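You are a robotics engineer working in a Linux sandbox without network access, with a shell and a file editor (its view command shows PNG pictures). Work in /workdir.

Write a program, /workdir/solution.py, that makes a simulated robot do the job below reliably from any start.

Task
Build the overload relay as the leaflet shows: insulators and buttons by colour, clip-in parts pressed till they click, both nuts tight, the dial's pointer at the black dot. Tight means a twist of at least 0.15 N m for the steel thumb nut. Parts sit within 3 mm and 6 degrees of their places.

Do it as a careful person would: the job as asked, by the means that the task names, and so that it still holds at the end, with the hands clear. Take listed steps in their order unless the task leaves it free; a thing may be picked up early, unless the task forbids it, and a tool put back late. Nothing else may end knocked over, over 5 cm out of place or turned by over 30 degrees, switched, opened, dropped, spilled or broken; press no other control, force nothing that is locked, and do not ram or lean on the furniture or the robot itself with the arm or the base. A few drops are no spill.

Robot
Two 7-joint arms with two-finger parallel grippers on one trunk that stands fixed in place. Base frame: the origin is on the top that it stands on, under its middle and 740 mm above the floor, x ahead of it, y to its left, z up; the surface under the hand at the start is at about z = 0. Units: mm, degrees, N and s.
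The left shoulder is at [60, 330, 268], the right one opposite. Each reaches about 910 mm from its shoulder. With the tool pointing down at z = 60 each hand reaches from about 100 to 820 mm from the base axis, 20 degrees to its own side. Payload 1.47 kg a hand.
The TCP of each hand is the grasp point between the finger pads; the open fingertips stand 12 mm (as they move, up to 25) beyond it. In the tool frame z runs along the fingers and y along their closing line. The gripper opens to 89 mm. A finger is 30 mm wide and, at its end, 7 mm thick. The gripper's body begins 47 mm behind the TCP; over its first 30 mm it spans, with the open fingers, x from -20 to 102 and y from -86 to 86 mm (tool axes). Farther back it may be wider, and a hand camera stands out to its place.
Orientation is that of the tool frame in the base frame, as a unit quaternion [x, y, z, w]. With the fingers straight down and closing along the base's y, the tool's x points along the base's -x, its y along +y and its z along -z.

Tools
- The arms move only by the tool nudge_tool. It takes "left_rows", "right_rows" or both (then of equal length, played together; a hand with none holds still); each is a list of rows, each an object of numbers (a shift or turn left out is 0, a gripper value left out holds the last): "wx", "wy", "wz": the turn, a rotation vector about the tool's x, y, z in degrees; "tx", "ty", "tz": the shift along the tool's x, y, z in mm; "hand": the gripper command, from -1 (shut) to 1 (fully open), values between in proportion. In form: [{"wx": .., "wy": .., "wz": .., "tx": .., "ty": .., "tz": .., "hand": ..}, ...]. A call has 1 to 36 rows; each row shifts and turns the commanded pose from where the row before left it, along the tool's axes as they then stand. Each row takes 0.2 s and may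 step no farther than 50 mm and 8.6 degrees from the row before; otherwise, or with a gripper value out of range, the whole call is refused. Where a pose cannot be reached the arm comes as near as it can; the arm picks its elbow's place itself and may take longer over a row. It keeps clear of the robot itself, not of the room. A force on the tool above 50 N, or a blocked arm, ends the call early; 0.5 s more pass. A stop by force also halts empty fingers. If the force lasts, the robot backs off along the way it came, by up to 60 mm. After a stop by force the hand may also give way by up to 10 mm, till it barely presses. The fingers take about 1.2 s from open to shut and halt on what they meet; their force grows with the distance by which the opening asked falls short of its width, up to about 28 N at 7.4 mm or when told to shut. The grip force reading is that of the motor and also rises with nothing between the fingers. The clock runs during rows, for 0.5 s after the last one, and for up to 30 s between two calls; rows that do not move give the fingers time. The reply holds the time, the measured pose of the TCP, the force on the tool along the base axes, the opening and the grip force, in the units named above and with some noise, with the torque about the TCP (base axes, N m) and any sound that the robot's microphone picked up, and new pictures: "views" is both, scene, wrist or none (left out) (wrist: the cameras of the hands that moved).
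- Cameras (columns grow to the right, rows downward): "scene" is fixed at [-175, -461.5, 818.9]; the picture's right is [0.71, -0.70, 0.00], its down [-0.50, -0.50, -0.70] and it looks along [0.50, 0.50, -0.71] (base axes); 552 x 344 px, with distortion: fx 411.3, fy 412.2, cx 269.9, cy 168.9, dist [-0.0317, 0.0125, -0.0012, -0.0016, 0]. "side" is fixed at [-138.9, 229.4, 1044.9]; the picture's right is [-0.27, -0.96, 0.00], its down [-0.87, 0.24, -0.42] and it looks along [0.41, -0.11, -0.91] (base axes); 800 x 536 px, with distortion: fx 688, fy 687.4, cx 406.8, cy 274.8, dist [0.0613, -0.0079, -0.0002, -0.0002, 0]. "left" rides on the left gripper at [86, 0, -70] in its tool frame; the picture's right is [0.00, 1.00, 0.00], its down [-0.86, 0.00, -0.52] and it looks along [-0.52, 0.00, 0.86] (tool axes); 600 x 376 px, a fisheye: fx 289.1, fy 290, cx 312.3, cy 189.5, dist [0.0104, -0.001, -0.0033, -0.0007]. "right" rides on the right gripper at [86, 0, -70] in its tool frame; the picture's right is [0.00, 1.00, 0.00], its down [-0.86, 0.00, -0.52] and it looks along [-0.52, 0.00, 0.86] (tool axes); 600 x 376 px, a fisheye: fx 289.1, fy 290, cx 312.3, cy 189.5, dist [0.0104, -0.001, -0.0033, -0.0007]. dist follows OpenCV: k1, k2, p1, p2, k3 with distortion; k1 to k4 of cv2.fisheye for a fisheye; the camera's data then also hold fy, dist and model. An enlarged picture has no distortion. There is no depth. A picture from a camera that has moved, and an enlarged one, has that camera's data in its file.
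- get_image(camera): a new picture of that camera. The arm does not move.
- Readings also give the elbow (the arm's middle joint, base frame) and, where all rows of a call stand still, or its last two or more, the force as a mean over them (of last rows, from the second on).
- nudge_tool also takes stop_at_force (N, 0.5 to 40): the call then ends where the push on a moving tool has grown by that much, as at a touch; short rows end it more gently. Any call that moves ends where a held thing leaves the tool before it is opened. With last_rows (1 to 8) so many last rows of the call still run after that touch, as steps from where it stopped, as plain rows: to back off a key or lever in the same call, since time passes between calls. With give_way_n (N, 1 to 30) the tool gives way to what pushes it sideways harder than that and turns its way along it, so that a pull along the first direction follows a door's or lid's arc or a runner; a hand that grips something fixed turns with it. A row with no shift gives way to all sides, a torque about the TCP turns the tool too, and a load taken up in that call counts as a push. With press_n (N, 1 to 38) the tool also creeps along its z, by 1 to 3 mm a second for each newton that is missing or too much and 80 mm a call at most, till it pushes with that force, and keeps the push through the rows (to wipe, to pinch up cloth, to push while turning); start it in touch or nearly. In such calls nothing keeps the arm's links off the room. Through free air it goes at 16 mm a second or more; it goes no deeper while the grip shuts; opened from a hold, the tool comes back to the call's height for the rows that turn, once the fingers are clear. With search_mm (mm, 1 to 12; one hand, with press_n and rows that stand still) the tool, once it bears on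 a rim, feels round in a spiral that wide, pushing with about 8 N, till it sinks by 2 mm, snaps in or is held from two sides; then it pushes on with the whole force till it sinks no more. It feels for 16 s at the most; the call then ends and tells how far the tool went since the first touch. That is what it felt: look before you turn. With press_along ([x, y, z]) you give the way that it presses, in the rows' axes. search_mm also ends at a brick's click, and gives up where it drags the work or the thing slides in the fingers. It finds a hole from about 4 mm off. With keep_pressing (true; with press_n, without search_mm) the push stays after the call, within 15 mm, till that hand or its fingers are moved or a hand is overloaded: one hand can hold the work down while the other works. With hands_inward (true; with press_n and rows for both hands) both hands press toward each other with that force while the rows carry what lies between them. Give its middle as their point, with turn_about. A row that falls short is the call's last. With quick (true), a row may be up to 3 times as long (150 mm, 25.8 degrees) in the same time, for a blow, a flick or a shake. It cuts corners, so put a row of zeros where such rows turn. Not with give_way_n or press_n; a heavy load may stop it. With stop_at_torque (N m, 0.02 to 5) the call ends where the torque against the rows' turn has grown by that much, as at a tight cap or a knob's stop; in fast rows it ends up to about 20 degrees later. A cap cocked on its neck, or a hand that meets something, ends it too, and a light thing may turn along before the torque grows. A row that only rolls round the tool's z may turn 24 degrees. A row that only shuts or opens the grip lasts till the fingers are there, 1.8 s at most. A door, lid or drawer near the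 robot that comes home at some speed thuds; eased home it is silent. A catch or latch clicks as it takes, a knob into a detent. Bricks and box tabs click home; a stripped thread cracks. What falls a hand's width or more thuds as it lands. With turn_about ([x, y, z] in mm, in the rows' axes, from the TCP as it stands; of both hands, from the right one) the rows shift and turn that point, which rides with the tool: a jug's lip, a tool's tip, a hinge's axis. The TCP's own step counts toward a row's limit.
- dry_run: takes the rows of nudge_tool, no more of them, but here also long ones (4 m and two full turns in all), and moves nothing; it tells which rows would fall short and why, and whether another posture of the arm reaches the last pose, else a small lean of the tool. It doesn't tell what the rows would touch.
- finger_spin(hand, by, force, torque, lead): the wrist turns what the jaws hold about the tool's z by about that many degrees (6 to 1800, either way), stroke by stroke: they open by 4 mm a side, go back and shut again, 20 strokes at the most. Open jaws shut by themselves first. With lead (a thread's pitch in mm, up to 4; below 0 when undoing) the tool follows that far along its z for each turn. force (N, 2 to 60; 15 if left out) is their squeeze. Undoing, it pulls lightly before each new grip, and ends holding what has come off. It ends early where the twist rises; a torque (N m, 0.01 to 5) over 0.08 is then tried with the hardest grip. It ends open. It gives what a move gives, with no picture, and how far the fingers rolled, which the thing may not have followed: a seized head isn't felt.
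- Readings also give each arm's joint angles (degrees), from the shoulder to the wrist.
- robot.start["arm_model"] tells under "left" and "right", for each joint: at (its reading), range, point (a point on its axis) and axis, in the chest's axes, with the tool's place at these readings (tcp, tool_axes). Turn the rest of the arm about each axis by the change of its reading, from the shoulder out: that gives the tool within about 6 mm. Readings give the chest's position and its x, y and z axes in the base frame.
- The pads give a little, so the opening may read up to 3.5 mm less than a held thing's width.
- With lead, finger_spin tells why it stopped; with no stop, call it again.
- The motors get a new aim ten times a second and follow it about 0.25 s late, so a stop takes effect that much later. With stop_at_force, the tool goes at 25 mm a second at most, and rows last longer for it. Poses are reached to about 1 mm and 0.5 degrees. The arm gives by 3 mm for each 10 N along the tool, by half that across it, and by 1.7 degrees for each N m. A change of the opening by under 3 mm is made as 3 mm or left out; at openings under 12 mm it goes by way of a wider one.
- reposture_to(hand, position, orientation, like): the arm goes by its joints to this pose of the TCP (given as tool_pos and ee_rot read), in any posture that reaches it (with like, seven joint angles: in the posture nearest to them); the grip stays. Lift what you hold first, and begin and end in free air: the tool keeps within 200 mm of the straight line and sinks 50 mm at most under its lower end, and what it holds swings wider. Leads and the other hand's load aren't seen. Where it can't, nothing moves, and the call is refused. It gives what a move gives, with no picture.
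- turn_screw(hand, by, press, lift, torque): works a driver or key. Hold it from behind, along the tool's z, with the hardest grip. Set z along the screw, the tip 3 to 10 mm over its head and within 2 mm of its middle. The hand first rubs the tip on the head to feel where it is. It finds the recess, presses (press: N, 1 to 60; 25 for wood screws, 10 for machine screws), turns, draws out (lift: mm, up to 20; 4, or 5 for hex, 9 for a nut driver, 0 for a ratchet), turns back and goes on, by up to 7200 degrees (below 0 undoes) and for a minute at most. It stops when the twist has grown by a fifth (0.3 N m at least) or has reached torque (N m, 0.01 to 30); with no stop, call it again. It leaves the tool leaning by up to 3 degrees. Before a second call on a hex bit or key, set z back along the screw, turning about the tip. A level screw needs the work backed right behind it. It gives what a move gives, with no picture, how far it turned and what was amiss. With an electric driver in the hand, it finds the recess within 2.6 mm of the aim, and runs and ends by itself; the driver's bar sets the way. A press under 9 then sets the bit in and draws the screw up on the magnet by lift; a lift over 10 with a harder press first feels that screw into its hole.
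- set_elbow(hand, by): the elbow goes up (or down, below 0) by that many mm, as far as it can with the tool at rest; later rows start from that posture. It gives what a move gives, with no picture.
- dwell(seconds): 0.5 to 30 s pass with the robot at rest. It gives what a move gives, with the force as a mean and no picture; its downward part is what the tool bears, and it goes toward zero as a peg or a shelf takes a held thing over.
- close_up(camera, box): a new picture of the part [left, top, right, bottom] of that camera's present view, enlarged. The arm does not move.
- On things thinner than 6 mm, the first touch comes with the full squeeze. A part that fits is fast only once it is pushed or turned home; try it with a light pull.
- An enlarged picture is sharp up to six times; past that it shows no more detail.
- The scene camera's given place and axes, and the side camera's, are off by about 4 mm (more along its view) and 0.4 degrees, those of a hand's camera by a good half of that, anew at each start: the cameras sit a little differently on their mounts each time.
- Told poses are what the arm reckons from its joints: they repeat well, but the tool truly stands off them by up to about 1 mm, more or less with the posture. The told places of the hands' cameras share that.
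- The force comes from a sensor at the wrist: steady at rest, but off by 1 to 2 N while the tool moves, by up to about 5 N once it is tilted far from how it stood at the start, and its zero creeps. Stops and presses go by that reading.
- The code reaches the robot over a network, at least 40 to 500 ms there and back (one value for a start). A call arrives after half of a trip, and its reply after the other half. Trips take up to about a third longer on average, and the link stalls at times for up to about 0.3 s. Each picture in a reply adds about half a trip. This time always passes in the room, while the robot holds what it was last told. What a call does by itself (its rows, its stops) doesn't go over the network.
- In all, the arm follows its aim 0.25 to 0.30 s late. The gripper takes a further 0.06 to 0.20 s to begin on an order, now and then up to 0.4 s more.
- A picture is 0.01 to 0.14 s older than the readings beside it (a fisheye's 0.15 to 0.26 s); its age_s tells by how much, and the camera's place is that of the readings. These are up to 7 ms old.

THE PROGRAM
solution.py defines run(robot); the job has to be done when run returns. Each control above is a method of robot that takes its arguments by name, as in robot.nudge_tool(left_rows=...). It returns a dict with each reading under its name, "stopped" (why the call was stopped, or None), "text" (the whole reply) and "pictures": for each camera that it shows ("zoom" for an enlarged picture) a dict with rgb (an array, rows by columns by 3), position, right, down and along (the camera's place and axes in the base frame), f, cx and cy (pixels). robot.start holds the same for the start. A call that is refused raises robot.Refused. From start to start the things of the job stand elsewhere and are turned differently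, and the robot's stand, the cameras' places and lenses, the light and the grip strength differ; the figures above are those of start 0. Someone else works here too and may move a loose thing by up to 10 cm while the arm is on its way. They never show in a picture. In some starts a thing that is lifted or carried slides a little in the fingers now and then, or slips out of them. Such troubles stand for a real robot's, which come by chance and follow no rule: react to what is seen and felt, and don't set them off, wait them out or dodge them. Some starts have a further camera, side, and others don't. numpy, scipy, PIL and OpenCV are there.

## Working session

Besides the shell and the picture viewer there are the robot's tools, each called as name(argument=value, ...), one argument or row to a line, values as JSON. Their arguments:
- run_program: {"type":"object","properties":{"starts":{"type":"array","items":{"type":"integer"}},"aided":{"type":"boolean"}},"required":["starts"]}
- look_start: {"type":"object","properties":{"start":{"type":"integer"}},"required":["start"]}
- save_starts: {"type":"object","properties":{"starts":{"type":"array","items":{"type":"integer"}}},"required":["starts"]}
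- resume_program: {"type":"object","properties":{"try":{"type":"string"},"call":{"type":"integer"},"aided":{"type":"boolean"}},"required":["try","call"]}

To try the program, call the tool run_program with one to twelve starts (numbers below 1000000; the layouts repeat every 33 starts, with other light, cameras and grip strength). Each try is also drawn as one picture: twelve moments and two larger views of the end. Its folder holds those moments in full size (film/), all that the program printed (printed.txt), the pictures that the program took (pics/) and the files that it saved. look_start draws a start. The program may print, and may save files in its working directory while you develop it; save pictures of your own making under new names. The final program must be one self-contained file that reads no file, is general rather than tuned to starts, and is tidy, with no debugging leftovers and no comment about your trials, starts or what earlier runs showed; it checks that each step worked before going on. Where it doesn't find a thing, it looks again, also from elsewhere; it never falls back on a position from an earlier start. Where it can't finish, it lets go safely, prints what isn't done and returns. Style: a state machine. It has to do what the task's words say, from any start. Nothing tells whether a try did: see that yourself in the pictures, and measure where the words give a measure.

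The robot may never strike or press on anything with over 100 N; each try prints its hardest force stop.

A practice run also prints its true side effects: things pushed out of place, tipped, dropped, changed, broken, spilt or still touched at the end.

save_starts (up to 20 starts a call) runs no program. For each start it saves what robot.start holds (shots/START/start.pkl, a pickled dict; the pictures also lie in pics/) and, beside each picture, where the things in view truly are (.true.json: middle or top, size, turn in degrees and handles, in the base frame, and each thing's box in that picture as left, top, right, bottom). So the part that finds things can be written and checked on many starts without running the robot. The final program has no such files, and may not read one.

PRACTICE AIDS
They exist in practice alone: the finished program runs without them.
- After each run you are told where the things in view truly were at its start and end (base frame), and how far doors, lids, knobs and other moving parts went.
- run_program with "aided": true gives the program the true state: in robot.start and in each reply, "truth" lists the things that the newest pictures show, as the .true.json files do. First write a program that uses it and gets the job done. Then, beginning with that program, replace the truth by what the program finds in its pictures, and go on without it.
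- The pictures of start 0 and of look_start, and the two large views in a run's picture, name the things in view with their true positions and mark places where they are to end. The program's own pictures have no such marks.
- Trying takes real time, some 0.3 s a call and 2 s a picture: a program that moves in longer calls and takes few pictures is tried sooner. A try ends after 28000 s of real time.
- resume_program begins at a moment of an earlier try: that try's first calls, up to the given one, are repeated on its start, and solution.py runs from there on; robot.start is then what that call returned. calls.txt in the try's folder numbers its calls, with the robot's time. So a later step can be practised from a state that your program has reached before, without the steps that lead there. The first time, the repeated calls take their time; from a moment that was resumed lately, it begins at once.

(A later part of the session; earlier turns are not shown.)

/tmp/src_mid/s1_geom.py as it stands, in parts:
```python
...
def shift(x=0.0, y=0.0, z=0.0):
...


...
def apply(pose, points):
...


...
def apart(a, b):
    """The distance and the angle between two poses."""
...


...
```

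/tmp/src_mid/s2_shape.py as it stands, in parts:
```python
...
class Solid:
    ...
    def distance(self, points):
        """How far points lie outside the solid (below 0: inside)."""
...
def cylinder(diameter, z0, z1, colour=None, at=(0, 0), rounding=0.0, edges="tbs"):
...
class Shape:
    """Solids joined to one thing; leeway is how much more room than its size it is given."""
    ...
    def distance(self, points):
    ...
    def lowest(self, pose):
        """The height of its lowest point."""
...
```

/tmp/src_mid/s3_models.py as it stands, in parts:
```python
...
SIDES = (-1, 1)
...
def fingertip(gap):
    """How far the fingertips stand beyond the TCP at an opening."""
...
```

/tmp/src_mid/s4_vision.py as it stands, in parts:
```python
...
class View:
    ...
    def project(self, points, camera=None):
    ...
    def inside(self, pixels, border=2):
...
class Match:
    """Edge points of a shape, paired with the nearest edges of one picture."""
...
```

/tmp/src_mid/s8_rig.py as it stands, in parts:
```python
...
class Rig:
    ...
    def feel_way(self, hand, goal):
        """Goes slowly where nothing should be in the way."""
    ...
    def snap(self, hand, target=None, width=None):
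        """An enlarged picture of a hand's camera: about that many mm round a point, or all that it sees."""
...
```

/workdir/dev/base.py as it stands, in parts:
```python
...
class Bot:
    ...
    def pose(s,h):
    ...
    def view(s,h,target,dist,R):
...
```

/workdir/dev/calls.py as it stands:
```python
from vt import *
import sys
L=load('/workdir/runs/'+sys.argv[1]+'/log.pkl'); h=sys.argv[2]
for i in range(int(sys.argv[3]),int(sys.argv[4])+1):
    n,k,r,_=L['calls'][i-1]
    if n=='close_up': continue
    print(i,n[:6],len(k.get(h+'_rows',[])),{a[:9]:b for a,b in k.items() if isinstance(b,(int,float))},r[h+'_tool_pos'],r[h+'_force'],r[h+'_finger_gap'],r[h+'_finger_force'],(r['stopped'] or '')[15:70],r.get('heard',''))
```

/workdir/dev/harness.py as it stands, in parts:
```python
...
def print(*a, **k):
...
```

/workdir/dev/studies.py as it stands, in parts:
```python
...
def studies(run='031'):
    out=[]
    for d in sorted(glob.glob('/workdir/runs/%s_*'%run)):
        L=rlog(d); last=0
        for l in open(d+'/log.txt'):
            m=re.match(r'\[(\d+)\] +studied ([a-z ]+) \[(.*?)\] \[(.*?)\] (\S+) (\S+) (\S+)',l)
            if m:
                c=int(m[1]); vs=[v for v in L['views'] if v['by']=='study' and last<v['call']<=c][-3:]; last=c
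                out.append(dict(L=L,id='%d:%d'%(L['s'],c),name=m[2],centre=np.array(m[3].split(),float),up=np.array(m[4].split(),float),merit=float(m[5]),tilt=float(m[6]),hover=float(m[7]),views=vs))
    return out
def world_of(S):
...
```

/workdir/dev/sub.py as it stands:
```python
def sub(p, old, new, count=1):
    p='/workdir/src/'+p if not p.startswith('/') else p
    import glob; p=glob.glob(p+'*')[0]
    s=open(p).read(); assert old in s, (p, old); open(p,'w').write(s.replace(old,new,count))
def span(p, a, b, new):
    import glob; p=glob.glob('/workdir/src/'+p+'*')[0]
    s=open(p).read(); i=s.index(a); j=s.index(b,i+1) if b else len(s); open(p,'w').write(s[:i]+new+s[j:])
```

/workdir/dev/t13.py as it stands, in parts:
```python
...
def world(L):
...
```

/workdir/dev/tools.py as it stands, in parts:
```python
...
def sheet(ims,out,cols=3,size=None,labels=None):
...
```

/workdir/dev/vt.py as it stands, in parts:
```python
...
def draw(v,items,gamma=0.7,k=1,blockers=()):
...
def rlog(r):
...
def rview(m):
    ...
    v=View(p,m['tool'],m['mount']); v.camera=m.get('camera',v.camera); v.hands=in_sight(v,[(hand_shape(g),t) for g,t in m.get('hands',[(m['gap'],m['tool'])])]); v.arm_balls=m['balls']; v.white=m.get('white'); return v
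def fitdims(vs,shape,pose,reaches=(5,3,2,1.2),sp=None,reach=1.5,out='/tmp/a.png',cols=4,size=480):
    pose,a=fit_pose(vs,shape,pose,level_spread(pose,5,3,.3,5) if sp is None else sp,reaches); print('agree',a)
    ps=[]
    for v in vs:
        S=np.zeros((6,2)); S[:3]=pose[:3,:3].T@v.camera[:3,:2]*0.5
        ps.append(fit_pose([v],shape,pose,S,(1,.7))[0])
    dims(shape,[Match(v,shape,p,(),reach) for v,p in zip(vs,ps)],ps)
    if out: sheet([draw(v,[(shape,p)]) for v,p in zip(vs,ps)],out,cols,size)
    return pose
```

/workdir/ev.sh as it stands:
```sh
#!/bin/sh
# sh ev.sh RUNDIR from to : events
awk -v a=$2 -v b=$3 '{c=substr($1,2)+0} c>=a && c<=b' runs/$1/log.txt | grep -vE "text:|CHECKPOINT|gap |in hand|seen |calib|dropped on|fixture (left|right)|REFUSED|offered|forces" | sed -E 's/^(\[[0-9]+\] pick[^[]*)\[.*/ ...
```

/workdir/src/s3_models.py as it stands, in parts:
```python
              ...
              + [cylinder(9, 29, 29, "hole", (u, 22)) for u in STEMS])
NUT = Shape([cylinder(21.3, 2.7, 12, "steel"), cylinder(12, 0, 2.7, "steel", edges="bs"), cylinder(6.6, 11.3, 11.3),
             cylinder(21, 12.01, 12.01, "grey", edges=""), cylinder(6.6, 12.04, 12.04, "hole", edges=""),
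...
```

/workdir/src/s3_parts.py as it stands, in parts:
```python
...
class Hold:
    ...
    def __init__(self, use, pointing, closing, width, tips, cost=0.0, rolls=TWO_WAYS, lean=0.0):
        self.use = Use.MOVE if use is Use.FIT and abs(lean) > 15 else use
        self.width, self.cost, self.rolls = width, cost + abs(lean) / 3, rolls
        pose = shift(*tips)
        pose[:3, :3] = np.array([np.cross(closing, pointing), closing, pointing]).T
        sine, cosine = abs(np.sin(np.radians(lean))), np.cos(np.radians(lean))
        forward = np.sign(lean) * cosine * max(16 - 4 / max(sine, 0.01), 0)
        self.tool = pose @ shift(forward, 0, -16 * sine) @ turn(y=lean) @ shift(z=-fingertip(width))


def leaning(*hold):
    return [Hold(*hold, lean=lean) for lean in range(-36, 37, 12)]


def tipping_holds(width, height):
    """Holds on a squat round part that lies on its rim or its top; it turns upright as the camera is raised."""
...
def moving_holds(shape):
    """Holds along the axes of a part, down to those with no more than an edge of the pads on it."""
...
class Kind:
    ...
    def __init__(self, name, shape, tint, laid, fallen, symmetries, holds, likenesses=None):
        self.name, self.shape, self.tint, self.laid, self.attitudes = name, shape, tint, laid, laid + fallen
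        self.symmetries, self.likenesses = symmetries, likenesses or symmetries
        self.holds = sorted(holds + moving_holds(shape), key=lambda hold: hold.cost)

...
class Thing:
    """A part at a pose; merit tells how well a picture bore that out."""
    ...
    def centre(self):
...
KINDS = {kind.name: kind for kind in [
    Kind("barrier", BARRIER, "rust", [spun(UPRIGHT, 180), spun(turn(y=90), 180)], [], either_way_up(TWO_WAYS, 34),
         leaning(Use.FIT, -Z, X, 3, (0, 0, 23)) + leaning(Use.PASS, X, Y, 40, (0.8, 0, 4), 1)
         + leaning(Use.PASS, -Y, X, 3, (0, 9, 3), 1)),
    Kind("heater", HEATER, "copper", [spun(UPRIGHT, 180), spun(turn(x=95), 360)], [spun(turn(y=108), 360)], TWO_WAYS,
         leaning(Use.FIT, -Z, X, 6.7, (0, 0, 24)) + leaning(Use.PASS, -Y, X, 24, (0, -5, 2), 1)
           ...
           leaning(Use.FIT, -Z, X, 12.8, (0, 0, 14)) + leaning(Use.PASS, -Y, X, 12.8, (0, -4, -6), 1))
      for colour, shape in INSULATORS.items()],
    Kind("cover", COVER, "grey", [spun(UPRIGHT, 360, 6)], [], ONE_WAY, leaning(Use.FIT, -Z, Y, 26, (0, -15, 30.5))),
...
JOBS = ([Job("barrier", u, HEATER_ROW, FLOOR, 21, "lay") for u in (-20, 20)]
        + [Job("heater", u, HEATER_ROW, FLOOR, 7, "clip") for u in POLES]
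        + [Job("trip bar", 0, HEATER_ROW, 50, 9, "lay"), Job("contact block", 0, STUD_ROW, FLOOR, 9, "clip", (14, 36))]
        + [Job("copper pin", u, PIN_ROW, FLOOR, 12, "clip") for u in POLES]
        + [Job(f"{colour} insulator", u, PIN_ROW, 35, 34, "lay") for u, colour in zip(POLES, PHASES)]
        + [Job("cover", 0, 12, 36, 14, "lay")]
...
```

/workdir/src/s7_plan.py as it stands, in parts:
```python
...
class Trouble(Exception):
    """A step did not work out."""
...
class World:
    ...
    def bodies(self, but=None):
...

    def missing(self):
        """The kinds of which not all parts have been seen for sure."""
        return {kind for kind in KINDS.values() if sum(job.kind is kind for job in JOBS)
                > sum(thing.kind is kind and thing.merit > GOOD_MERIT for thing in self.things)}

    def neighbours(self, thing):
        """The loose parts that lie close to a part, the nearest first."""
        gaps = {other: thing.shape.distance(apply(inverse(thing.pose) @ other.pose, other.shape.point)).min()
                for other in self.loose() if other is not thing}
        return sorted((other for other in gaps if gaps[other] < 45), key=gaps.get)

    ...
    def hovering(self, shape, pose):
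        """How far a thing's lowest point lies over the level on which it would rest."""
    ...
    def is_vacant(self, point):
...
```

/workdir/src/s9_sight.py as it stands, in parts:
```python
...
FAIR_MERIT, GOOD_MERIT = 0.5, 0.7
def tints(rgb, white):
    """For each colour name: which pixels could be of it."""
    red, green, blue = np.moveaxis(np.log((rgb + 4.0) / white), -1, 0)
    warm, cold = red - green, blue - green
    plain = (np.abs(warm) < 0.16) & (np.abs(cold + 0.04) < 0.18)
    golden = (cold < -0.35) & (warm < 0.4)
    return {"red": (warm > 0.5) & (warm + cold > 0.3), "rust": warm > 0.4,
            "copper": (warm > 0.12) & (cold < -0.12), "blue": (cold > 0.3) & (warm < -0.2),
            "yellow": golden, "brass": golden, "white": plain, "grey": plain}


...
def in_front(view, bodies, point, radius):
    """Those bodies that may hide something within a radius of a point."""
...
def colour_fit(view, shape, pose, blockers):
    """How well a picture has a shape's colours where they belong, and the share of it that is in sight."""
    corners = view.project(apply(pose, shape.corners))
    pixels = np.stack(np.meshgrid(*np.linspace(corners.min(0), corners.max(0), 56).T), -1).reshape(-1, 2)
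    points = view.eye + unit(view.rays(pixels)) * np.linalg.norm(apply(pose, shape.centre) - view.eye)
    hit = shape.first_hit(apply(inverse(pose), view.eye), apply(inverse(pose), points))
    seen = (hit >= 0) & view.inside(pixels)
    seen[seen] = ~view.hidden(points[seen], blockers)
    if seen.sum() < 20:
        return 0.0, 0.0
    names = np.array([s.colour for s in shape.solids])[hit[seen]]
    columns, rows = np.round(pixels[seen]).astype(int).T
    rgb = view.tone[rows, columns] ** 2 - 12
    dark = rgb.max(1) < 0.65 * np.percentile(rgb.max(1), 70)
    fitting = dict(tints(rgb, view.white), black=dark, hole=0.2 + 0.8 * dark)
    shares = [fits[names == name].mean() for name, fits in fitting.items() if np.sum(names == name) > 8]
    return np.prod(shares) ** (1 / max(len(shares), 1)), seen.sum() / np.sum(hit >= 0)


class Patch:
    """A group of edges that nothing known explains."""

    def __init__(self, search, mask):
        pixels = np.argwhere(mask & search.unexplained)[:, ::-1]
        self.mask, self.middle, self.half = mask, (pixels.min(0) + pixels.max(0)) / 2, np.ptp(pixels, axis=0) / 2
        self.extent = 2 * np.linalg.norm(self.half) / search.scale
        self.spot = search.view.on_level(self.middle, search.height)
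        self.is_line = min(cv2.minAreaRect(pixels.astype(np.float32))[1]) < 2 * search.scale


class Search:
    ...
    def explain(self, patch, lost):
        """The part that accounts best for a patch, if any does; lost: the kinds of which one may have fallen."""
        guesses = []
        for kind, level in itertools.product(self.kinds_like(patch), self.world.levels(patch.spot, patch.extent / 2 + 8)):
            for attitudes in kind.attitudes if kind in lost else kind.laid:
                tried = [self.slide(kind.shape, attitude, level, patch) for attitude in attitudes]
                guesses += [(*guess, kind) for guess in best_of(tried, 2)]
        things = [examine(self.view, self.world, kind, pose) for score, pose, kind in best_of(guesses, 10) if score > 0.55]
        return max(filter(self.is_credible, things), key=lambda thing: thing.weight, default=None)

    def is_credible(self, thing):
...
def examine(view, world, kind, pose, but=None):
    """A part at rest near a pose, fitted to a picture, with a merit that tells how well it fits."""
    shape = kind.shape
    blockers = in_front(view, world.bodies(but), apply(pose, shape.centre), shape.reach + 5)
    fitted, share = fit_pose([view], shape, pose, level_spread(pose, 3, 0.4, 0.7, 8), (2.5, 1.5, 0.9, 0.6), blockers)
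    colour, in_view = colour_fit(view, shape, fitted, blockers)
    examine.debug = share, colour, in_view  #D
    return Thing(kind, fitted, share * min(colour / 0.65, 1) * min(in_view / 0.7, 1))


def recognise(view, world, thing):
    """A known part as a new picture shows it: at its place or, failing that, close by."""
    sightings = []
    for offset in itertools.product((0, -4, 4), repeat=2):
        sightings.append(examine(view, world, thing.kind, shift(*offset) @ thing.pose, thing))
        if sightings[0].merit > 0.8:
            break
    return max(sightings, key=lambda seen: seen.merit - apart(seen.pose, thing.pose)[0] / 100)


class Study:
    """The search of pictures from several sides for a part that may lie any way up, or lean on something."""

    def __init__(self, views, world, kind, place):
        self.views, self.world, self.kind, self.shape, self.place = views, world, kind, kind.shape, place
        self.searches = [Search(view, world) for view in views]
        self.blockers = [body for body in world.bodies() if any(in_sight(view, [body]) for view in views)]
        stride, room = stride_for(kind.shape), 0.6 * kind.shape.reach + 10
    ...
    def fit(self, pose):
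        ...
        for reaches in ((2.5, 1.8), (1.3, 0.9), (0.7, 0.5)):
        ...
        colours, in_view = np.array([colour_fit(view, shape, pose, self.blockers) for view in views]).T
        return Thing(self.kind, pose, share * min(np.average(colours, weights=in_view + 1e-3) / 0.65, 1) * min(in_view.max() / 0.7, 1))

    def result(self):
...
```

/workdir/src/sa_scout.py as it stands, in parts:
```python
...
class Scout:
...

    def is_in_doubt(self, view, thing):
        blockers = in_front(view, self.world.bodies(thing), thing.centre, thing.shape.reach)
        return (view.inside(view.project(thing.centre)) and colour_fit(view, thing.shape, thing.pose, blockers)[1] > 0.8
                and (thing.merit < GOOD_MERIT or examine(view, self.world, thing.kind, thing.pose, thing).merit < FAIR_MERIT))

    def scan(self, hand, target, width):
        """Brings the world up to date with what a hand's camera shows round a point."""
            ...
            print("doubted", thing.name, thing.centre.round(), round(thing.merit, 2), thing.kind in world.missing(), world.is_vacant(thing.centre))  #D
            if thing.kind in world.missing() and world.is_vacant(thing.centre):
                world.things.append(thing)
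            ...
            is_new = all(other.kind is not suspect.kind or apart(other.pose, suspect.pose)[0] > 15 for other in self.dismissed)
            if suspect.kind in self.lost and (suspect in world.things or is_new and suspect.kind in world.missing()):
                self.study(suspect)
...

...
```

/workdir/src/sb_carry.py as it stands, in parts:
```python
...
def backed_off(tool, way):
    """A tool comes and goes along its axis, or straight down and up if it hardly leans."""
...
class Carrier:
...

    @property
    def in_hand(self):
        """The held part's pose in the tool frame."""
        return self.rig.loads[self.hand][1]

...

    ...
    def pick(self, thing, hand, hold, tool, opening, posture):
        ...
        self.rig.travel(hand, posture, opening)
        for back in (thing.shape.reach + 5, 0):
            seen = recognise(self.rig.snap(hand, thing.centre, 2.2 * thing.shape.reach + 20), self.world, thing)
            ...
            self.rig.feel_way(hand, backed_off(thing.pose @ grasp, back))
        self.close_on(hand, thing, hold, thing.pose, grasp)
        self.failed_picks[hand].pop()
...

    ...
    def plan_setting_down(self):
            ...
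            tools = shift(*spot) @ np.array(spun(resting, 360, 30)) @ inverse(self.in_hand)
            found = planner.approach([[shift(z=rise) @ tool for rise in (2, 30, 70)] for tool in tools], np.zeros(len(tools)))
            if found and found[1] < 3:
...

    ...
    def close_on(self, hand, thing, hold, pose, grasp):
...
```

```bash
cd /workdir && PYTHONPATH=dev python - <<'EOF'
from sub import *
span('s3_m','NUT = Shape','INSULATORS','''NUT = Shape([cylinder(21.3, 2.8, 12, "steel"), cylinder(13.5, 0.3, 2.8, "steel", edges="bs"),
             cylinder(12.4, 0, 0.3, "steel", edges=""), cylinder(6.6, 11.3, 11.3), cylinder(6.6, 0.5, 0.5, edges="b"),
             cylinder(21, 12.01, 12.01, "bright", edges=""), cylinder(6.6, 12.04, 12.04, "hole", edges=""),
             cylinder(21, 2.79, 2.79, "bright", edges=""), cylinder(6.6, 0, 0, "hole", edges="")], 1.0)
''')
sub('s9','''    fitting = dict(tints(rgb, view.white), black=dark, hole=0.2 + 0.8 * dark)
''','''    fitting = dict(tints(rgb, view.white), hole=0.2 + 0.8 * dark)
    if abs(pose[2, 2]) > 0.7:  # On its rim, a part mirrors the table, and its pointer may stand anywhere.
        fitting.update(bright=fitting["grey"], black=dark)
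''')
sub('s9','''        return Thing(self.kind, pose, share * min(np.average(colours, weights=in_view + 1e-3) / 0.65, 1) * min(in_view.max() / 0.7, 1))
''','''        sunk = max(-self.world.hovering(shape, pose) - 1.2, 0)
        return Thing(self.kind, pose, merit_of(share, np.average(colours, weights=in_view + 1e-3), in_view.max()) - min(sunk / 10, 0.15))
''')
sub('s9','''    return Thing(kind, fitted, share * min(colour / 0.65, 1) * min(in_view / 0.7, 1))
''','''    return Thing(kind, fitted, merit_of(share, colour, in_view))
''')
sub('s9','''class Patch:''','''def merit_of(share_of_edges, colour, in_view):
    return share_of_edges * min(colour / 0.65, 1) * min(in_view / 0.7, 1)


class Patch:''')
EOF
cd dev && cat > fails.py <<'EOF'
from vt import *
import sys,re
ims=[];lab=[]
for d in sorted(glob.glob('/workdir/runs/%s_*'%sys.argv[1])):
    L=rlog(d); prev='';n={}
    for l in open(d+'/log.txt'):
        m=re.match(r'\[(\d+)\] (%s)'%sys.argv[2],l)
        if m:
            n[m[2]]=n.get(m[2],0)+1
            if n[m[2]]<=int(sys.argv[3]):
                v=[v for v in L['views'] if v['call']<=int(m[1])][-1]
                f=max(v.get('fits',[(None,None,None,0)]),key=lambda f:f[3])
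                ims.append(draw(rview(v),[(KINDS[f[0]].shape,f[1])] if f[0] in KINDS else [])); lab.append('%d:%s %s'%(L['s'],m[1],re.sub(' +',' ',prev[prev.index(']')+1:])[:32]))
        if 'text:' not in l: prev=l
sheet(ims,'/tmp/a.png',min(len(ims),6),320,lab)
EOF
python fails.py 031 'PICK: .*' 2
```

```text
(no output)
```

View /tmp/a.png

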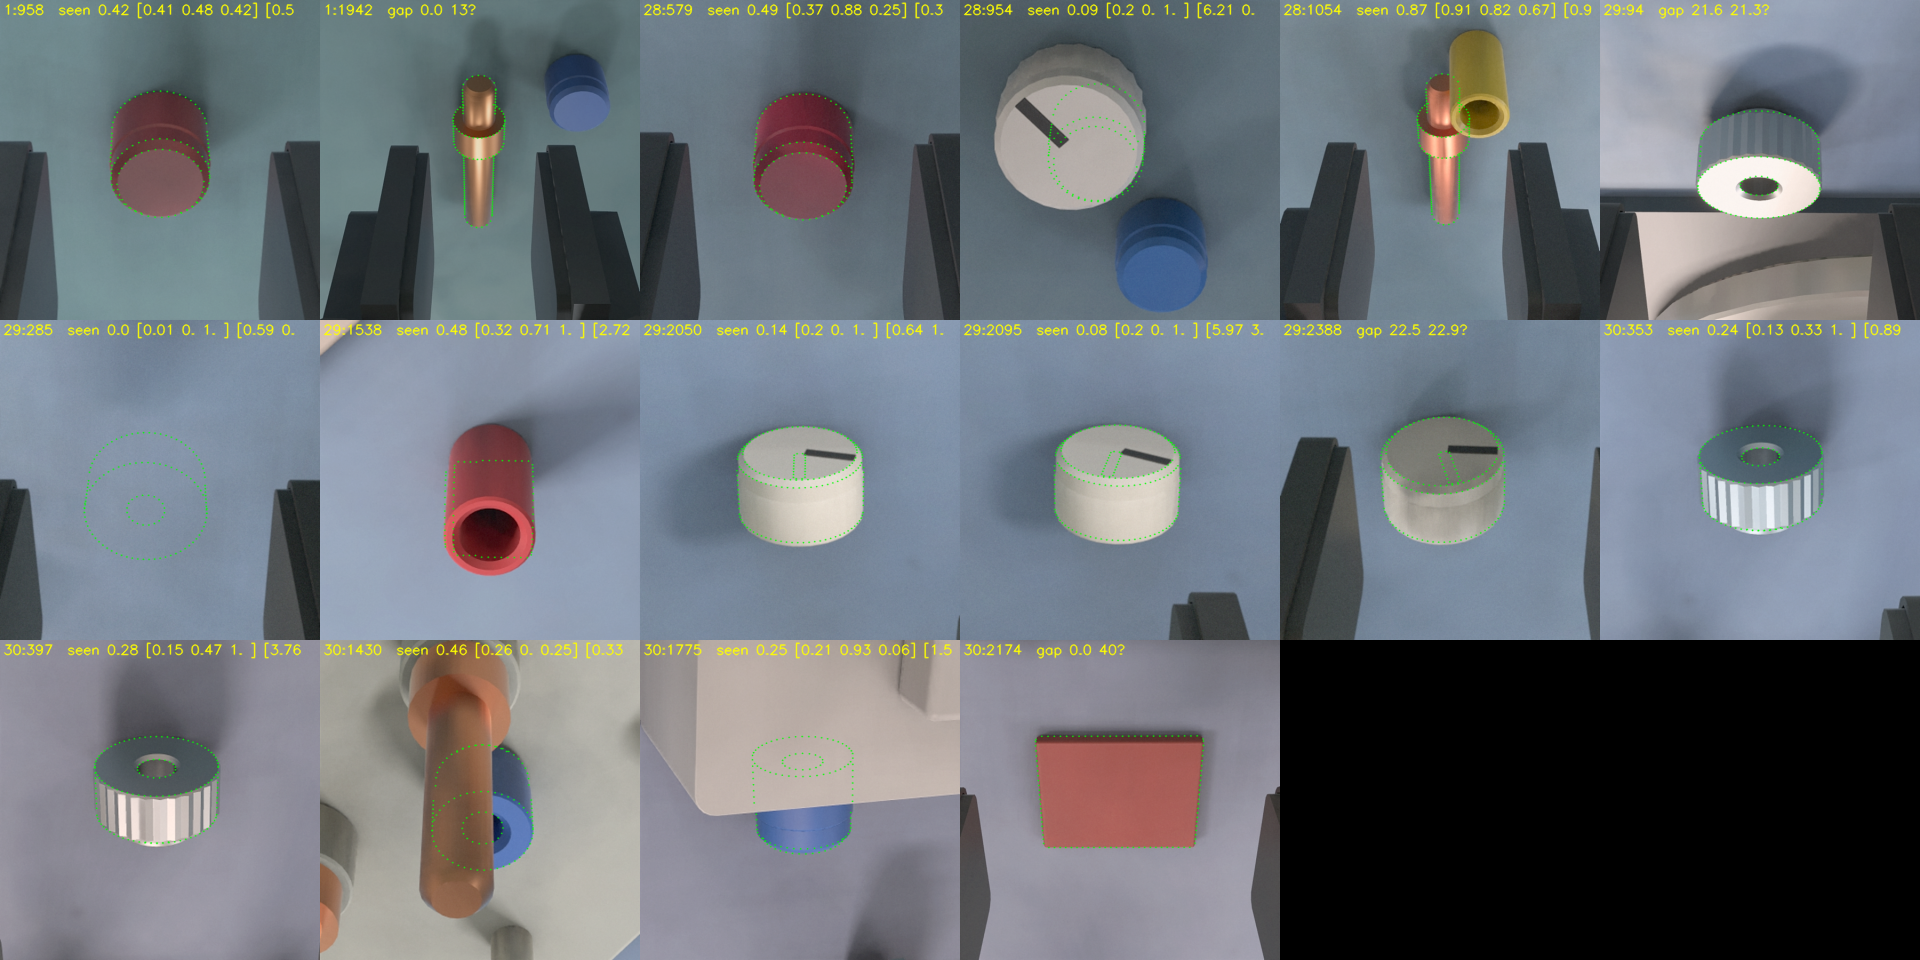

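```bash
cd /workdir && (awk '{c=substr($1,2)+0} c>=1880 && c<=1975' runs/031_start1/log.txt | grep -E "pin|gap|seen|text"; awk '{c=substr($1,2)+0} c==94||c==2388' runs/031_start29/log.txt;  awk '{c=substr($1,2)+0} c>=934&&c<=952' runs/031_start30/log.txt; sh ev.sh 031_start29 746 1020 | grep -v doubted | head -30 ) | sed -E 's/ +/ /g' | cut -c1-150; cd dev; python calls.py 031_start30 right 947 951
```

```text
[1881] studied copper pin [ 423.3 -149.9 -0.1] [-0.38 0.92 -0.08] 0.89 7.4 -0.3
[1893] studied copper pin [ 404.1 -301.2 -0.5] [ 0.27 0.96 -0.09] 0.86 2.1 -0.7
[1930] pick copper pin right PASS 13 5.0 20.0 [ 2. -0. -0. 140. 4. 49. 16.]
[1936] seen 0.88 [0.88 0.93 1. ] [1.56 1.3 ]
[1939] seen 0.88 [0.88 0.92 1. ] [0.39 0.54]
[1941] gap 0.0 13
[1942] PICK: the fingers did not close on the copper pin
[1942] text: None None
[1949] found copper pin [ 401.3 -300.6 0.1] [-0. 1. -0.05] 0.79
[1961] studied copper pin [ 402.9 -299.9 -0.9] [ 0.46 0.88 -0.09] 0.84 3.1 -1.1
[94] PICK: the left hand was stopped on its way
[94] text: stopped in row 6 (left hand): the held thing left the tool; the commanded pose is now the measured one None
[2388] PICK: the right hand was stopped on its way
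[2388] text: stopped in row 6 (right hand): the held thing left the tool; the commanded pose is now the measured one None
[934] studied thumb nut [ 317.4 -235. 9.5] [-0.13 0.99 -0.01] 0.3 7.4 0.6
[934] CHECKPOINT 18
[934] pick thumb nut left MOVE 12.0 6.0 26.0 [ 65. 37. -0. 87. 0. 57. -24.]
[938] seen 0.79 [0.31 1. 1. ] [1.59 4.09]
[941] seen 0.78 [0.31 0.2 1. ] [0.34 0.85]
[943] gap 12.4 12.0
[946] in hand 1 36 [0.86] [ 1.23 -0.01 -1.88] [-0. 12.4 0.3]
[949] in hand 1 36 [0.88] [-4.96 -0.17 3.97] [-0. 11.7 0.1]
[951] SET_DOWN: the left hand fell short
[951] text: None None
[746] DROP red button [ 397. -279. 78.] 3 [-15. -2. 0.]
[756] found red insulator [ 398.3 -230.5 3.8] [-0. 1. -0.] 0.75
[789] found dial [ 282.1 -404.8 3.4] [ 0. -0. 1.] 0.8
[848] studied red button [ 378.9 -233.4 22.4] [ 0.67 -0.25 0.69] 0.07 44.2 17.4
[866] found blue insulator [170.3 -58.5 9.5] [-0. 0. 1.] 0.86
[878] found cover [ 378.6 -157.6 17.6] [-0.01 -0.01 1. ] 0.67
[879] found heater [405.2 167.3 6.6] [ 0. 1. -0.08] 0.94
[895] studied red button [ 394.5 -234.3 4.2] [ 0.05 1. -0.02] 0.19 3.0 -0.7
[899] found thumb nut [ 479.8 -303.1 3.5] [-0. 0.01 1. ] 0.7
[900] found copper pin [ 281.4 -113.3 32.9] [-0. -0. 1.] 0.81
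[901] found trip bar [ 296.7 -163.9 10.2] [ 0. -0. 1.] 0.51
[911] found heater [161.4 171.7 6.6] [-0.01 1. -0.1 ] 0.7
[938] studied red button [245.7 323. 13.3] [-0.4 0.92 -0.01] 0.01 6.7 8.4
[956] studied red button [329. 306.6 12.5] [-0.12 0.96 -0.24] 0.02 15.9 0.6
[963] found cover [ 378.1 -154.1 16.9] [-0. 0. 1.] 0.79
[963] found copper pin [ 288.7 -200.7 32.9] [-0. 0. 1.] 0.71
[964] found thumb nut [ 479.9 -305.1 3.5] [-0. 0. 1.] 0.66
[965] found dial [ 280.1 -403.9 3.7] [0.01 0. 1. ] 0.83
[966] found red insulator [ 256.9 -259.2 9.5] [ 0. -0. 1.] 0.83
[970] found heater [163.1 167.8 6.7] [-0.01 1. -0.08] 0.91
[971] found copper pin [ 279.1 -115.4 32.9] [-0.01 -0.01 1. ] 0.88
[980] found yellow insulator [ 110.1 -105.7 9.5] [ 0. -0. 1.] 0.82
[997] found thumb nut [ 479.7 -304.5 3.5] [0. 0.01 1. ] 0.66
[1001] found heater [430.3 115.3 6.8] [-0. 1. -0.1] 0.7
[1002] found thumb nut [ 477.2 -303.9 3.6] [ 0.01 -0.02 1. ] 0.58
[1004] found yellow insulator [ 109.1 -106.3 9.4] [ 0. -0.01 1. ] 0.84
[1019] found yellow insulator [ 114.4 -107.1 9.5] [ 0. -0. 1.] 0.87
[1020] SEARCH: no red button is to be seen
947 repost 0 {} [148.9, -520.2, 355.5] [-0.1, 0.7, 0.1] 88.4 0.1  
948 dwell 0 {'seconds': 0.5} [148.9, -520.2, 355.5] [-0.1, 0.6, 0.1] 88.4 0.0  
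950 nudge_ 0 {} [148.9, -520.1, 355.4] [-0.2, 0.6, 0.0] 88.4 0.1  
951 nudge_ 0 {} [148.9, -520.2, 355.5] [0.0, 0.6, 0.0] 88.4 0.1  
```

```bash
cd /workdir && grep -E "pick barrier" runs/031_start30/log.txt | cut -c1-70; cd dev; python - <<'EOF'
from vt import *
L=rlog('/workdir/runs/031_start30')
for c in range(945,952):
    n,k,r,_=L['calls'][c-1]
    if 'left_tool_pos' in r: print(c,n,r['left_tool_pos'],r['left_joint angles'],[l for l in r['text'].split('\n') if 'short' in l or 'reach' in l][:1])
EOF
```

```text
[2078] pick barrier right FIT 3 0.0 17 [61. 46.  0. 68. -0. 67. 63.]
[2114] pick barrier left FIT 3 0.0 17 [  6. -18.   0. 154.   0.  44.  
[2163] pick barrier right PASS 40 1.0 54 [68. 49.  0. 67. -0. 64. 71.]
[2204] pick barrier right PASS 40 1.0 54 [  67.   45.    0.   74.   -0
945 dwell [317.5, -234.8, 101.1] [63.1, 36.7, 2.9, 86.6, -1.4, 56.9, -26.5] []
947 reposture_to [323.8, -235.5, 99.7] [63.9, 49.5, 1.1, 63.4, 0.4, 79.5, 4.7] []
948 dwell [323.6, -235.3, 99.4] [63.9, 49.4, 1.1, 63.5, 0.4, 79.4, 4.6] []
950 nudge_tool [327.1, -240.6, 83.4] [64.1, 69.1, 1.1, 30.8, 0.3, 100.2, 4.8] ['left hand out of reach, approached as far as the arm can: row 2 (row 2: the arm is stretched; short by 9.0 mm and 4.0 degrees)']
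951 nudge_tool [326.5, -240.5, 82.0] [64.1, 74.0, 1.3, 21.9, 0.4, 104.6, 4.7] ['left hand out of reach, approached as far as the arm can: row 1 (row 1: the arm is stretched; short by 9.0 mm and 4.0 degrees)']
```

```bash
cd /workdir && PYTHONPATH=dev python - <<'EOF'
from sub import *
sub('s3_p','''shift(z=-fingertip(width))

''','''shift(z=-fingertip(width))

    def bites(self, shape):
        """Whether both pads touch the part well within their rims."""
        pad = np.mgrid[-14:15, 0:1, -16:-1].reshape(3, -1).T + (0, self.width / 2, fingertip(self.width))
        return all(shape.distance(apply(self.tool, pad * (1, side, 1))).min() < 0.04 for side in SIDES)

''')
sub('s3_p','self.holds = sorted(holds + moving_holds(shape), key=lambda hold: hold.cost)','self.holds = sorted((hold for hold in holds + moving_holds(shape) if hold.bites(shape)), key=lambda hold: hold.cost)')
sub('s3_p','12.8','12.6',9); sub('s3_p','14.9','14.8',9)
sub('s9','"red": (warm > 0.5) & (warm + cold > 0.3)','"red": (warm > 0.3) & (warm + cold > 0.28)')
span('s7','    def missing(self):','    def neighbours','''    def shortfall(self, kind):
        """How many parts of a kind have not been seen for sure."""
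        return sum(job.kind is kind for job in JOBS) - sum(thing.kind is kind and thing.merit > GOOD_MERIT for thing in self.things)

    def missing(self):
        return {kind for kind in KINDS.values() if self.shortfall(kind) > 0}

''')
sub('s9','''        return max(filter(self.is_credible, things), key=lambda thing: thing.weight, default=None)
''','''        return max(filter(self.is_credible, things), key=self.weight, default=None)

    def weight(self, thing):
        return (thing.merit - 0.3) * thing.shape.reach ** 0.3 + 0.3 * (self.world.shortfall(thing.kind) > 0)
''')
span('s3_p','''
    @property
    def weight''','''

KINDS =''','')
span('s9','def recognise','class Study','''def share_in_view(view, world, thing):
    return colour_fit(view, thing.shape, thing.pose, in_front(view, world.bodies(thing), thing.centre, thing.shape.reach))[1]


def recognise(view, world, thing):
    """A known part as a new picture shows it: at its place or, failing that, close by."""
    sightings = []
    for offset in itertools.product((0, -4, 4), repeat=2):
        sightings.append(examine(view, world, thing.kind, shift(*offset) @ thing.pose, thing))
        if sightings[0].merit > 0.8:
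            break
    return max(sightings, key=lambda seen: seen.merit - apart(seen.pose, thing.pose)[0] / 100)


''')
span('sa','    def is_in_doubt','    def scan','''    def is_in_doubt(self, view, thing):
        world = self.world
        return (view.inside(view.project(thing.centre)) and share_in_view(view, world, thing) > 0.8
                and (thing.merit < GOOD_MERIT or world.shortfall(thing.kind) < 0 or recognise(view, world, thing).merit < FAIR_MERIT))

''')
span('sb','        for back in (thing.shape.reach + 5, 0):','        self.close_on(hand, thing, hold, thing.pose','''        is_thin = thing.centre[2] - thing.shape.lowest(thing.pose) < 2.5
        for back in (thing.shape.reach + 5, -1.2 if is_thin else 0):
            view = self.rig.snap(hand, thing.centre, 2.2 * thing.shape.reach + 20)
            if share_in_view(view, self.world, thing) > 0.55:
                seen = recognise(view, self.world, thing)
                print("  seen", round(seen.merit, 2), np.round(examine.debug, 2), np.round(apart(seen.pose, thing.pose), 2))  #D
                if seen.merit < FAIR_MERIT:
                    raise Trouble(f"the {thing.name} is not where it was")
                thing.pose = seen.pose
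            self.rig.feel_way(hand, backed_off(thing.pose @ grasp, back))
''')
sub('sb','for rise in (2, 30, 70)]','for rise in (5, 30, 70)]')
EOF
cd dev && cat > t20.py <<'EOF'
from studies import *
import time,collections
print({k.name[:7]:dict(collections.Counter(h.use.name[0] for h in k.holds)) for k in KINDS.values()})
A={S['id']:S for S in studies()}
for id in '1:97 1:774 1:1045 1:1217 28:353 28:914 29:117 29:195 29:2016 29:2075 29:2237 29:2292 30:146 30:224 30:337 30:391 30:976 30:993 30:1275 30:1338 30:1483 28:130'.split():
    S=A[id]; W,vs,place,own=world_of(S); t=time.time(); print(id,S['merit'],end=' '); Study(vs,W,KINDS[S['name']],place).result()
EOF
time python t20.py
```

```text
{'barrier': {'F': 3, 'P': 8, 'M': 112}, 'heater': {'F': 3, 'P': 14, 'M': 98}, 'trip ba': {'F': 3, 'P': 7, 'M': 168}, 'contact': {'F': 3, 'P': 21, 'M': 104}, 'copper ': {'F': 3, 'P': 3, 'M': 88}, 'red ins': {'F': 3, 'P': 4, 'M': 104}, 'yellow ': {'F': 3, 'P': 4, 'M': 104}, 'blue in': {'F': 3, 'P': 4, 'M': 104}, 'cover': {'F': 3, 'M': 110}, 'thumb n': {'F': 3, 'T': 2, 'M': 76}, 'red but': {'F': 3, 'T': 2, 'M': 64}, 'blue bu': {'F': 3, 'T': 2, 'M': 64}, 'dial': {'F': 3, 'T': 2, 'M': 84}}
1:97 0.83   studied thumb nut [ 407.2 -396.1   -0.1] [ 0. -0. -1.] 0.89 0.1 -0.2
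1:774 0.64   studied red button [ 390.1 -235.5   -0.1] [ 0.   -0.01  1.  ] 0.64 0.5 -0.6
1:1045 0.78   studied dial [ 122.  -547.5    0.9] [-0.01  0.06 -1.  ] 0.78 3.3 1.0
1:1217 0.62   studied dial [ 353.1 -255.7    4.6] [-0.03  1.   -0.05] 0.62 3.3 -1.0
28:353 0.86   studied thumb nut [ 449.3 -471.1    1. ] [ 0.01 -0.   -1.  ] 0.89 0.3 -0.0
28:914 0.77   studied dial [ 432.2 -545.     1.4] [-0.02  0.05 -1.  ] 0.77 2.9 0.5
29:117 0.8   studied thumb nut [ 222.1 -298.4    2.9] [ 0.  0. -1.] 0.87 0.2 -0.6
29:195 0.76   studied thumb nut [ 469.2 -245.6    3.3] [-0. -0. -1.] 0.81 0.2 -0.2
29:2016 0.62   studied dial [ 339.8 -510.8    8.4] [0.01 1.   0.04] 0.62 2.4 -0.6
29:2075 0.54   studied thumb nut [ 340.5 -510.2    9. ] [0.06 1.   0.03] 0.52 3.9 0.9
29:2237 0.72   studied dial [ 488.9 -383.3    8.5] [-0.01  1.    0.01] 0.72 0.8 -0.6
29:2292 0.14   studied dial [ 488.7 -383.3    8.4] [0.   1.   0.01] 0.71 0.7 -0.7
30:146 0.78   studied thumb nut [ 214.1 -460.2    4.4] [-0. -0. -1.] 0.87 0.1 0.2
30:224 0.63   studied thumb nut [ 317.8 -235.2    9.6] [0.14 0.99 0.01] 0.63 6.9 0.7
30:337 0.13   studied thumb nut [ 317.4 -235.     9.5] [ 0.32  0.95 -0.  ] 0.63 3.5 0.6
30:391 0.04   studied thumb nut [ 317.3 -235.     9. ] [ 0.38  0.92 -0.  ] 0.59 7.4 0.1
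30:976 0.71   studied thumb nut [ 329.1 -232.7    9.8] [ 0.19  0.98 -0.  ] 0.73 4.0 0.9
30:993 0.1   studied thumb nut [ 329.  -232.6    9.4] [-0.47  0.88 -0.  ] 0.71 2.0 0.5
30:1275 0.49   studied thumb nut [ 524.6 -378.3  146. ] [0. 0. 1.] 0.0 0.0 141.7
30:1338 0.06   studied thumb nut [ 662.3 -457.5    8.7] [ 0.08  1.   -0.02] 0.51 4.6 -0.2
30:1483 0.03   studied dial [ 329.5 -232.     9.2] [-0.22  0.98 -0.04] 0.03 3.1 -0.6
28:130 0.91   studied thumb nut [ 341.2 -297.6    2.9] [0.01 0.01 1.  ] 0.91 0.5 1.8/workdir/src/s9_sight.py:176: RuntimeWarning: Mean of empty slice.
  return np.maximum(1 - self.nearness[bearings, rows, columns] / (2.2 * stride), 0).mean(1)
numpy/_core/_methods.py:136: RuntimeWarning: invalid value encountered in divide
  ret = um.true_divide(

real	1m16.789s
user	1m16.345s
sys	0m0.384s
```

```bash
cd /workdir/dev && python - <<'EOF'
from studies import *
A={S['id']:S for S in studies()}
ims=[]
for id in ['1:774','1:856','29:2237','1:1045','30:976']:
    S=A[id]; W,vs,place,own=world_of(S); k=KINDS[S['name']]; t=Study(vs,W,k,place).result()
    for v in vs:
        e=examine(v,W,k,t.pose); print(np.round(examine.debug,2),end=' ')
        m=Match(v,k.shape,e.pose,[],0.8); hits=m.trust*(np.abs(m.offsets)<max(0.3*m.scale,0.8))
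        im=draw(v,[],k=2)
        for p,h in zip(v.project(apply(e.pose,m.points))*2+.5,hits): cv2.circle(im,(int(p[0]),int(p[1])),2,(int(255*(1-h)),int(255*h),0),-1)
        ims.append(im[380:820,380:820])
    print()
sheet(ims,'/tmp/a.png',6,320)
EOF
```

```text
  studied red button [ 390.1 -235.5   -0.1] [ 0.   -0.01  1.  ] 0.64 0.5 -0.6
[0.94 0.99 0.52] [0.88 0.97 0.49] [0.92 0.97 0.1 ] 
  studied red button [ 388.7 -228.3    0.7] [-0. -0.  1.] 0.9 0.3 0.1
[0.89 1.   1.  ] [0.9 1.  1. ] [0.87 1.   1.  ] 
  studied dial [ 488.9 -383.3    8.5] [-0.01  1.    0.01] 0.72 0.8 -0.6
[0.73 0.96 1.  ] [0.68 0.99 1.  ] [0.73 0.99 1.  ] 
  studied dial [ 122.  -547.5    0.9] [-0.01  0.06 -1.  ] 0.78 3.3 1.0
[0.8  0.95 1.  ] [0.82 0.98 1.  ] [0.81 0.96 1.  ] 
  studied thumb nut [ 329.1 -232.7    9.8] [ 0.19  0.98 -0.  ] 0.73 4.0 0.9
[0.61 1.   1.  ] [0.64 0.87 1.  ] [0.85 0.72 1.  ] 
```

View /tmp/a.png

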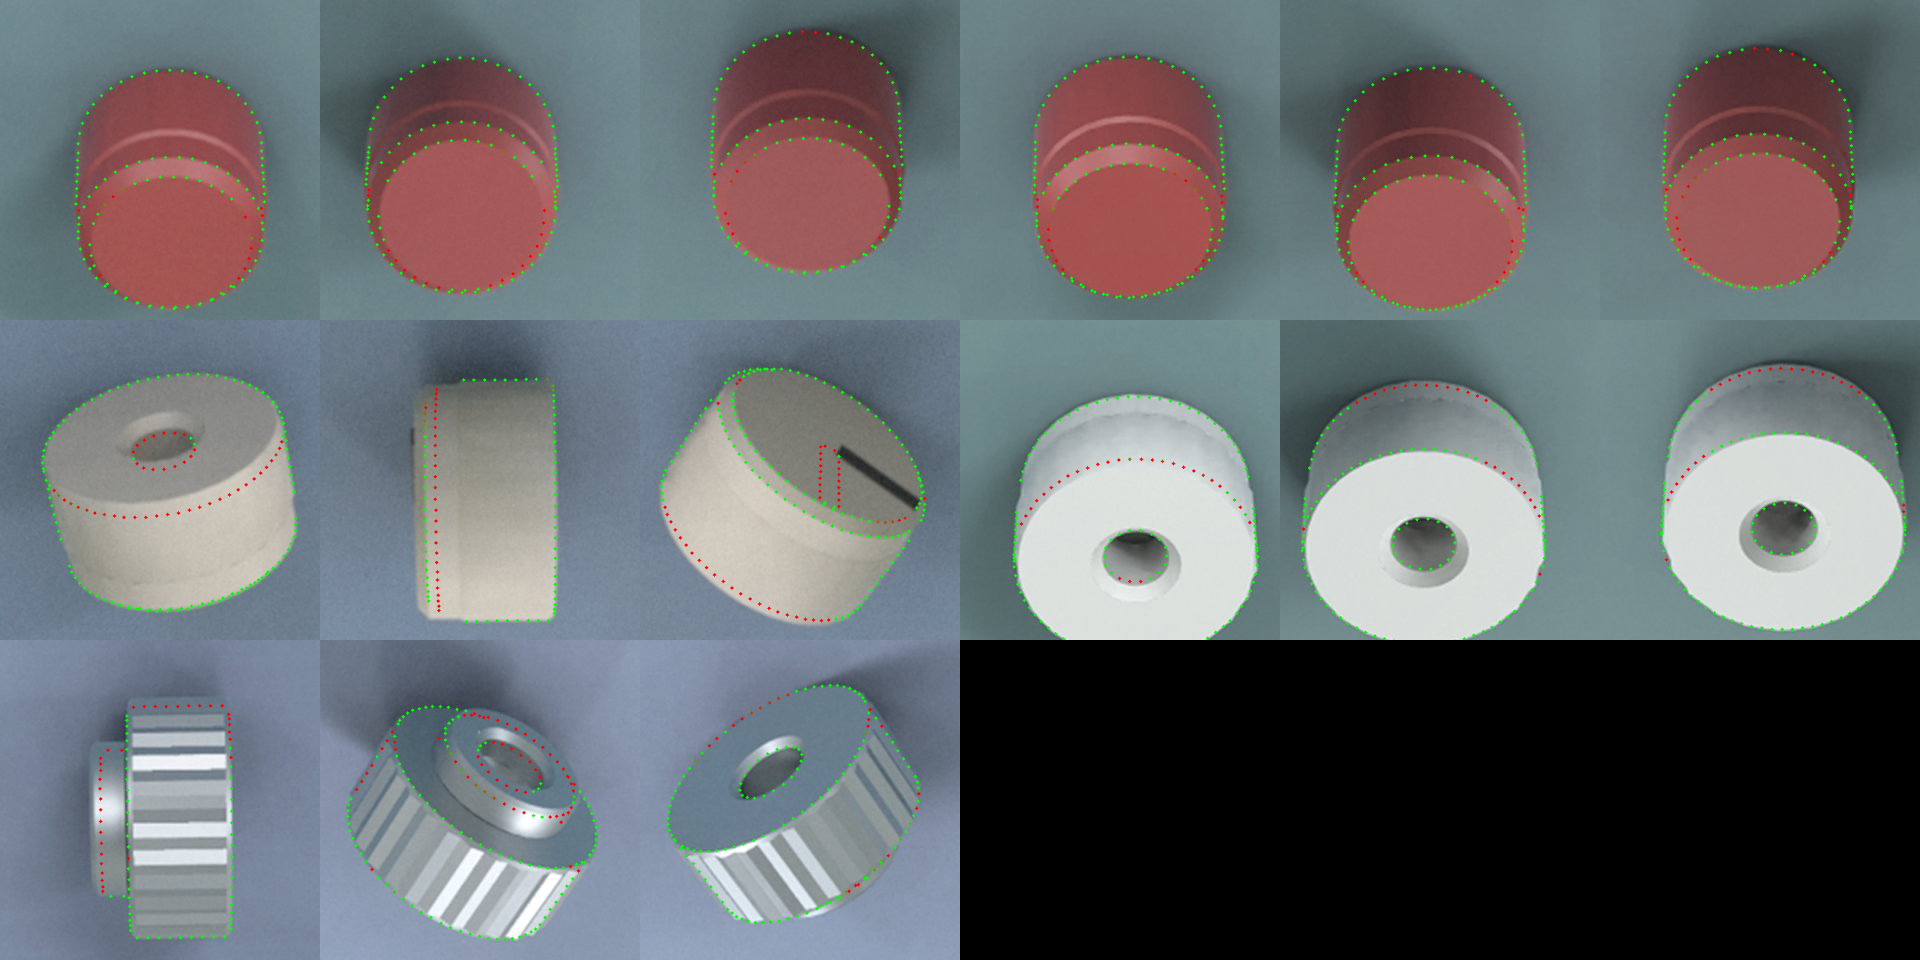

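```bash
cd /workdir && PYTHONPATH=dev python - <<'EOF'
from sub import *
sub('s9','"red": (warm > 0.3) & (warm + cold > 0.28)','"red": (warm > 0.5) & (warm + cold > 0.3)')
sub('sa','if thing.kind in world.missing() and world.is_vacant(thing.centre):','if thing.merit > GOOD_MERIT and world.shortfall(thing.kind) > 0 and world.is_vacant(thing.centre):')
sub('sa','is_new and suspect.kind in world.missing()','is_new and world.shortfall(suspect.kind) > 0')
span('s3_m','NUT = Shape','INSULATORS','''NUT = Shape([cylinder(21.3, 2.9, 12, "steel"), cylinder(13.3, 0, 2.9, "steel", edges="bs"), cylinder(6.6, 11.3, 11.3),
             cylinder(21, 12.01, 12.01, "bright", edges=""), cylinder(6.6, 12.04, 12.04, "hole", edges=""),
             cylinder(21, 2.89, 2.89, "bright", edges=""), cylinder(6.6, 0, 0, "hole", edges="b")], 1.0)
''')
EOF
cd dev; sed -i 's/1:774 1:1045 1:1217 //; s/28:914 //; s/29:2016 29:2075 29:2237 29:2292 //; s/30:1275 //; s/^print({k.*//' t20.py; python t20.py | cut -c1-100; python - <<'EOF'
from studies import *
A=studies(); ims=[];lab=[]
for S in A:
    if S['name'] not in ('thumb nut','dial','red button','blue button'):
        m=S['views'][1]; fits=[f for f in m.get('fits',[]) if f[0]==S['name']]
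        f=min(fits,key=lambda f:np.linalg.norm(apply(f[1],KINDS[f[0]].shape.centre)-S['centre'])+10*np.abs(f[1][2,:3]-S['up']).sum())
        ims.append(draw(rview({k:v for k,v in m.items() if k!='camera'}),[(KINDS[f[0]].shape,f[1])])[70:530,70:530]); lab.append('%s %s m%.2f t%.0f h%.0f'%(S['id'],S['name'][:4],S['merit'],S['tilt'],S['hover']))
print(len(ims)); sheet(ims[:48],'/tmp/a.png',8,240,lab)
EOF
```

```text
1:97 0.83   studied thumb nut [ 407.1 -396.1   -0.2] [-0.01  0.   -1.  ] 0.89 0.4 -0.2
28:353 0.86   studied thumb nut [ 449.3 -471.1    1. ] [ 0.01 -0.   -1.  ] 0.9 0.7 0.0
29:117 0.8   studied thumb nut [ 222.1 -298.5    2.9] [ 0.01  0.01 -1.  ] 0.88 0.6 -0.6
29:195 0.76   studied thumb nut [ 469.2 -245.6    3.3] [ 0.  0. -1.] 0.83 0.3 -0.2
30:146 0.78   studied thumb nut [ 214.  -460.1    4.4] [ 0. -0. -1.] 0.83 0.2 0.1
30:224 0.63   studied thumb nut [ 317.3 -235.2    9.8] [-0.35  0.94 -0.03] 0.75 6.0 0.9
30:337 0.13   studied thumb nut [ 317.4 -235.1    9.6] [ 0.28  0.96 -0.  ] 0.73 1.3 0.7
30:391 0.04   studied thumb nut [ 317.3 -235.     9.1] [-0.55  0.83 -0.  ] 0.68 3.5 0.2
30:976 0.71   studied thumb nut [ 329.1 -232.8    9.9] [ 0.25  0.97 -0.  ] 0.77 0.6 1.0
30:993 0.1   studied thumb nut [ 329.  -232.6    9.3] [ 0.55  0.83 -0.  ] 0.75 3.5 0.4
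30:1338 0.06   studied thumb nut [ 662.2 -457.4    8.7] [ 0.08  1.   -0.01] 0.51 4.9 -0.2
30:1483 0.03   studied dial [ 329.4 -231.9    9.3] [-0.22  0.98 -0.03] 0.03 2.9 -0.4
28:130 0.91   studied thumb nut [ 341.2 -297.6    2.8] [0.01 0.01 1.  ] 0.91 0.6 1.8
74
```

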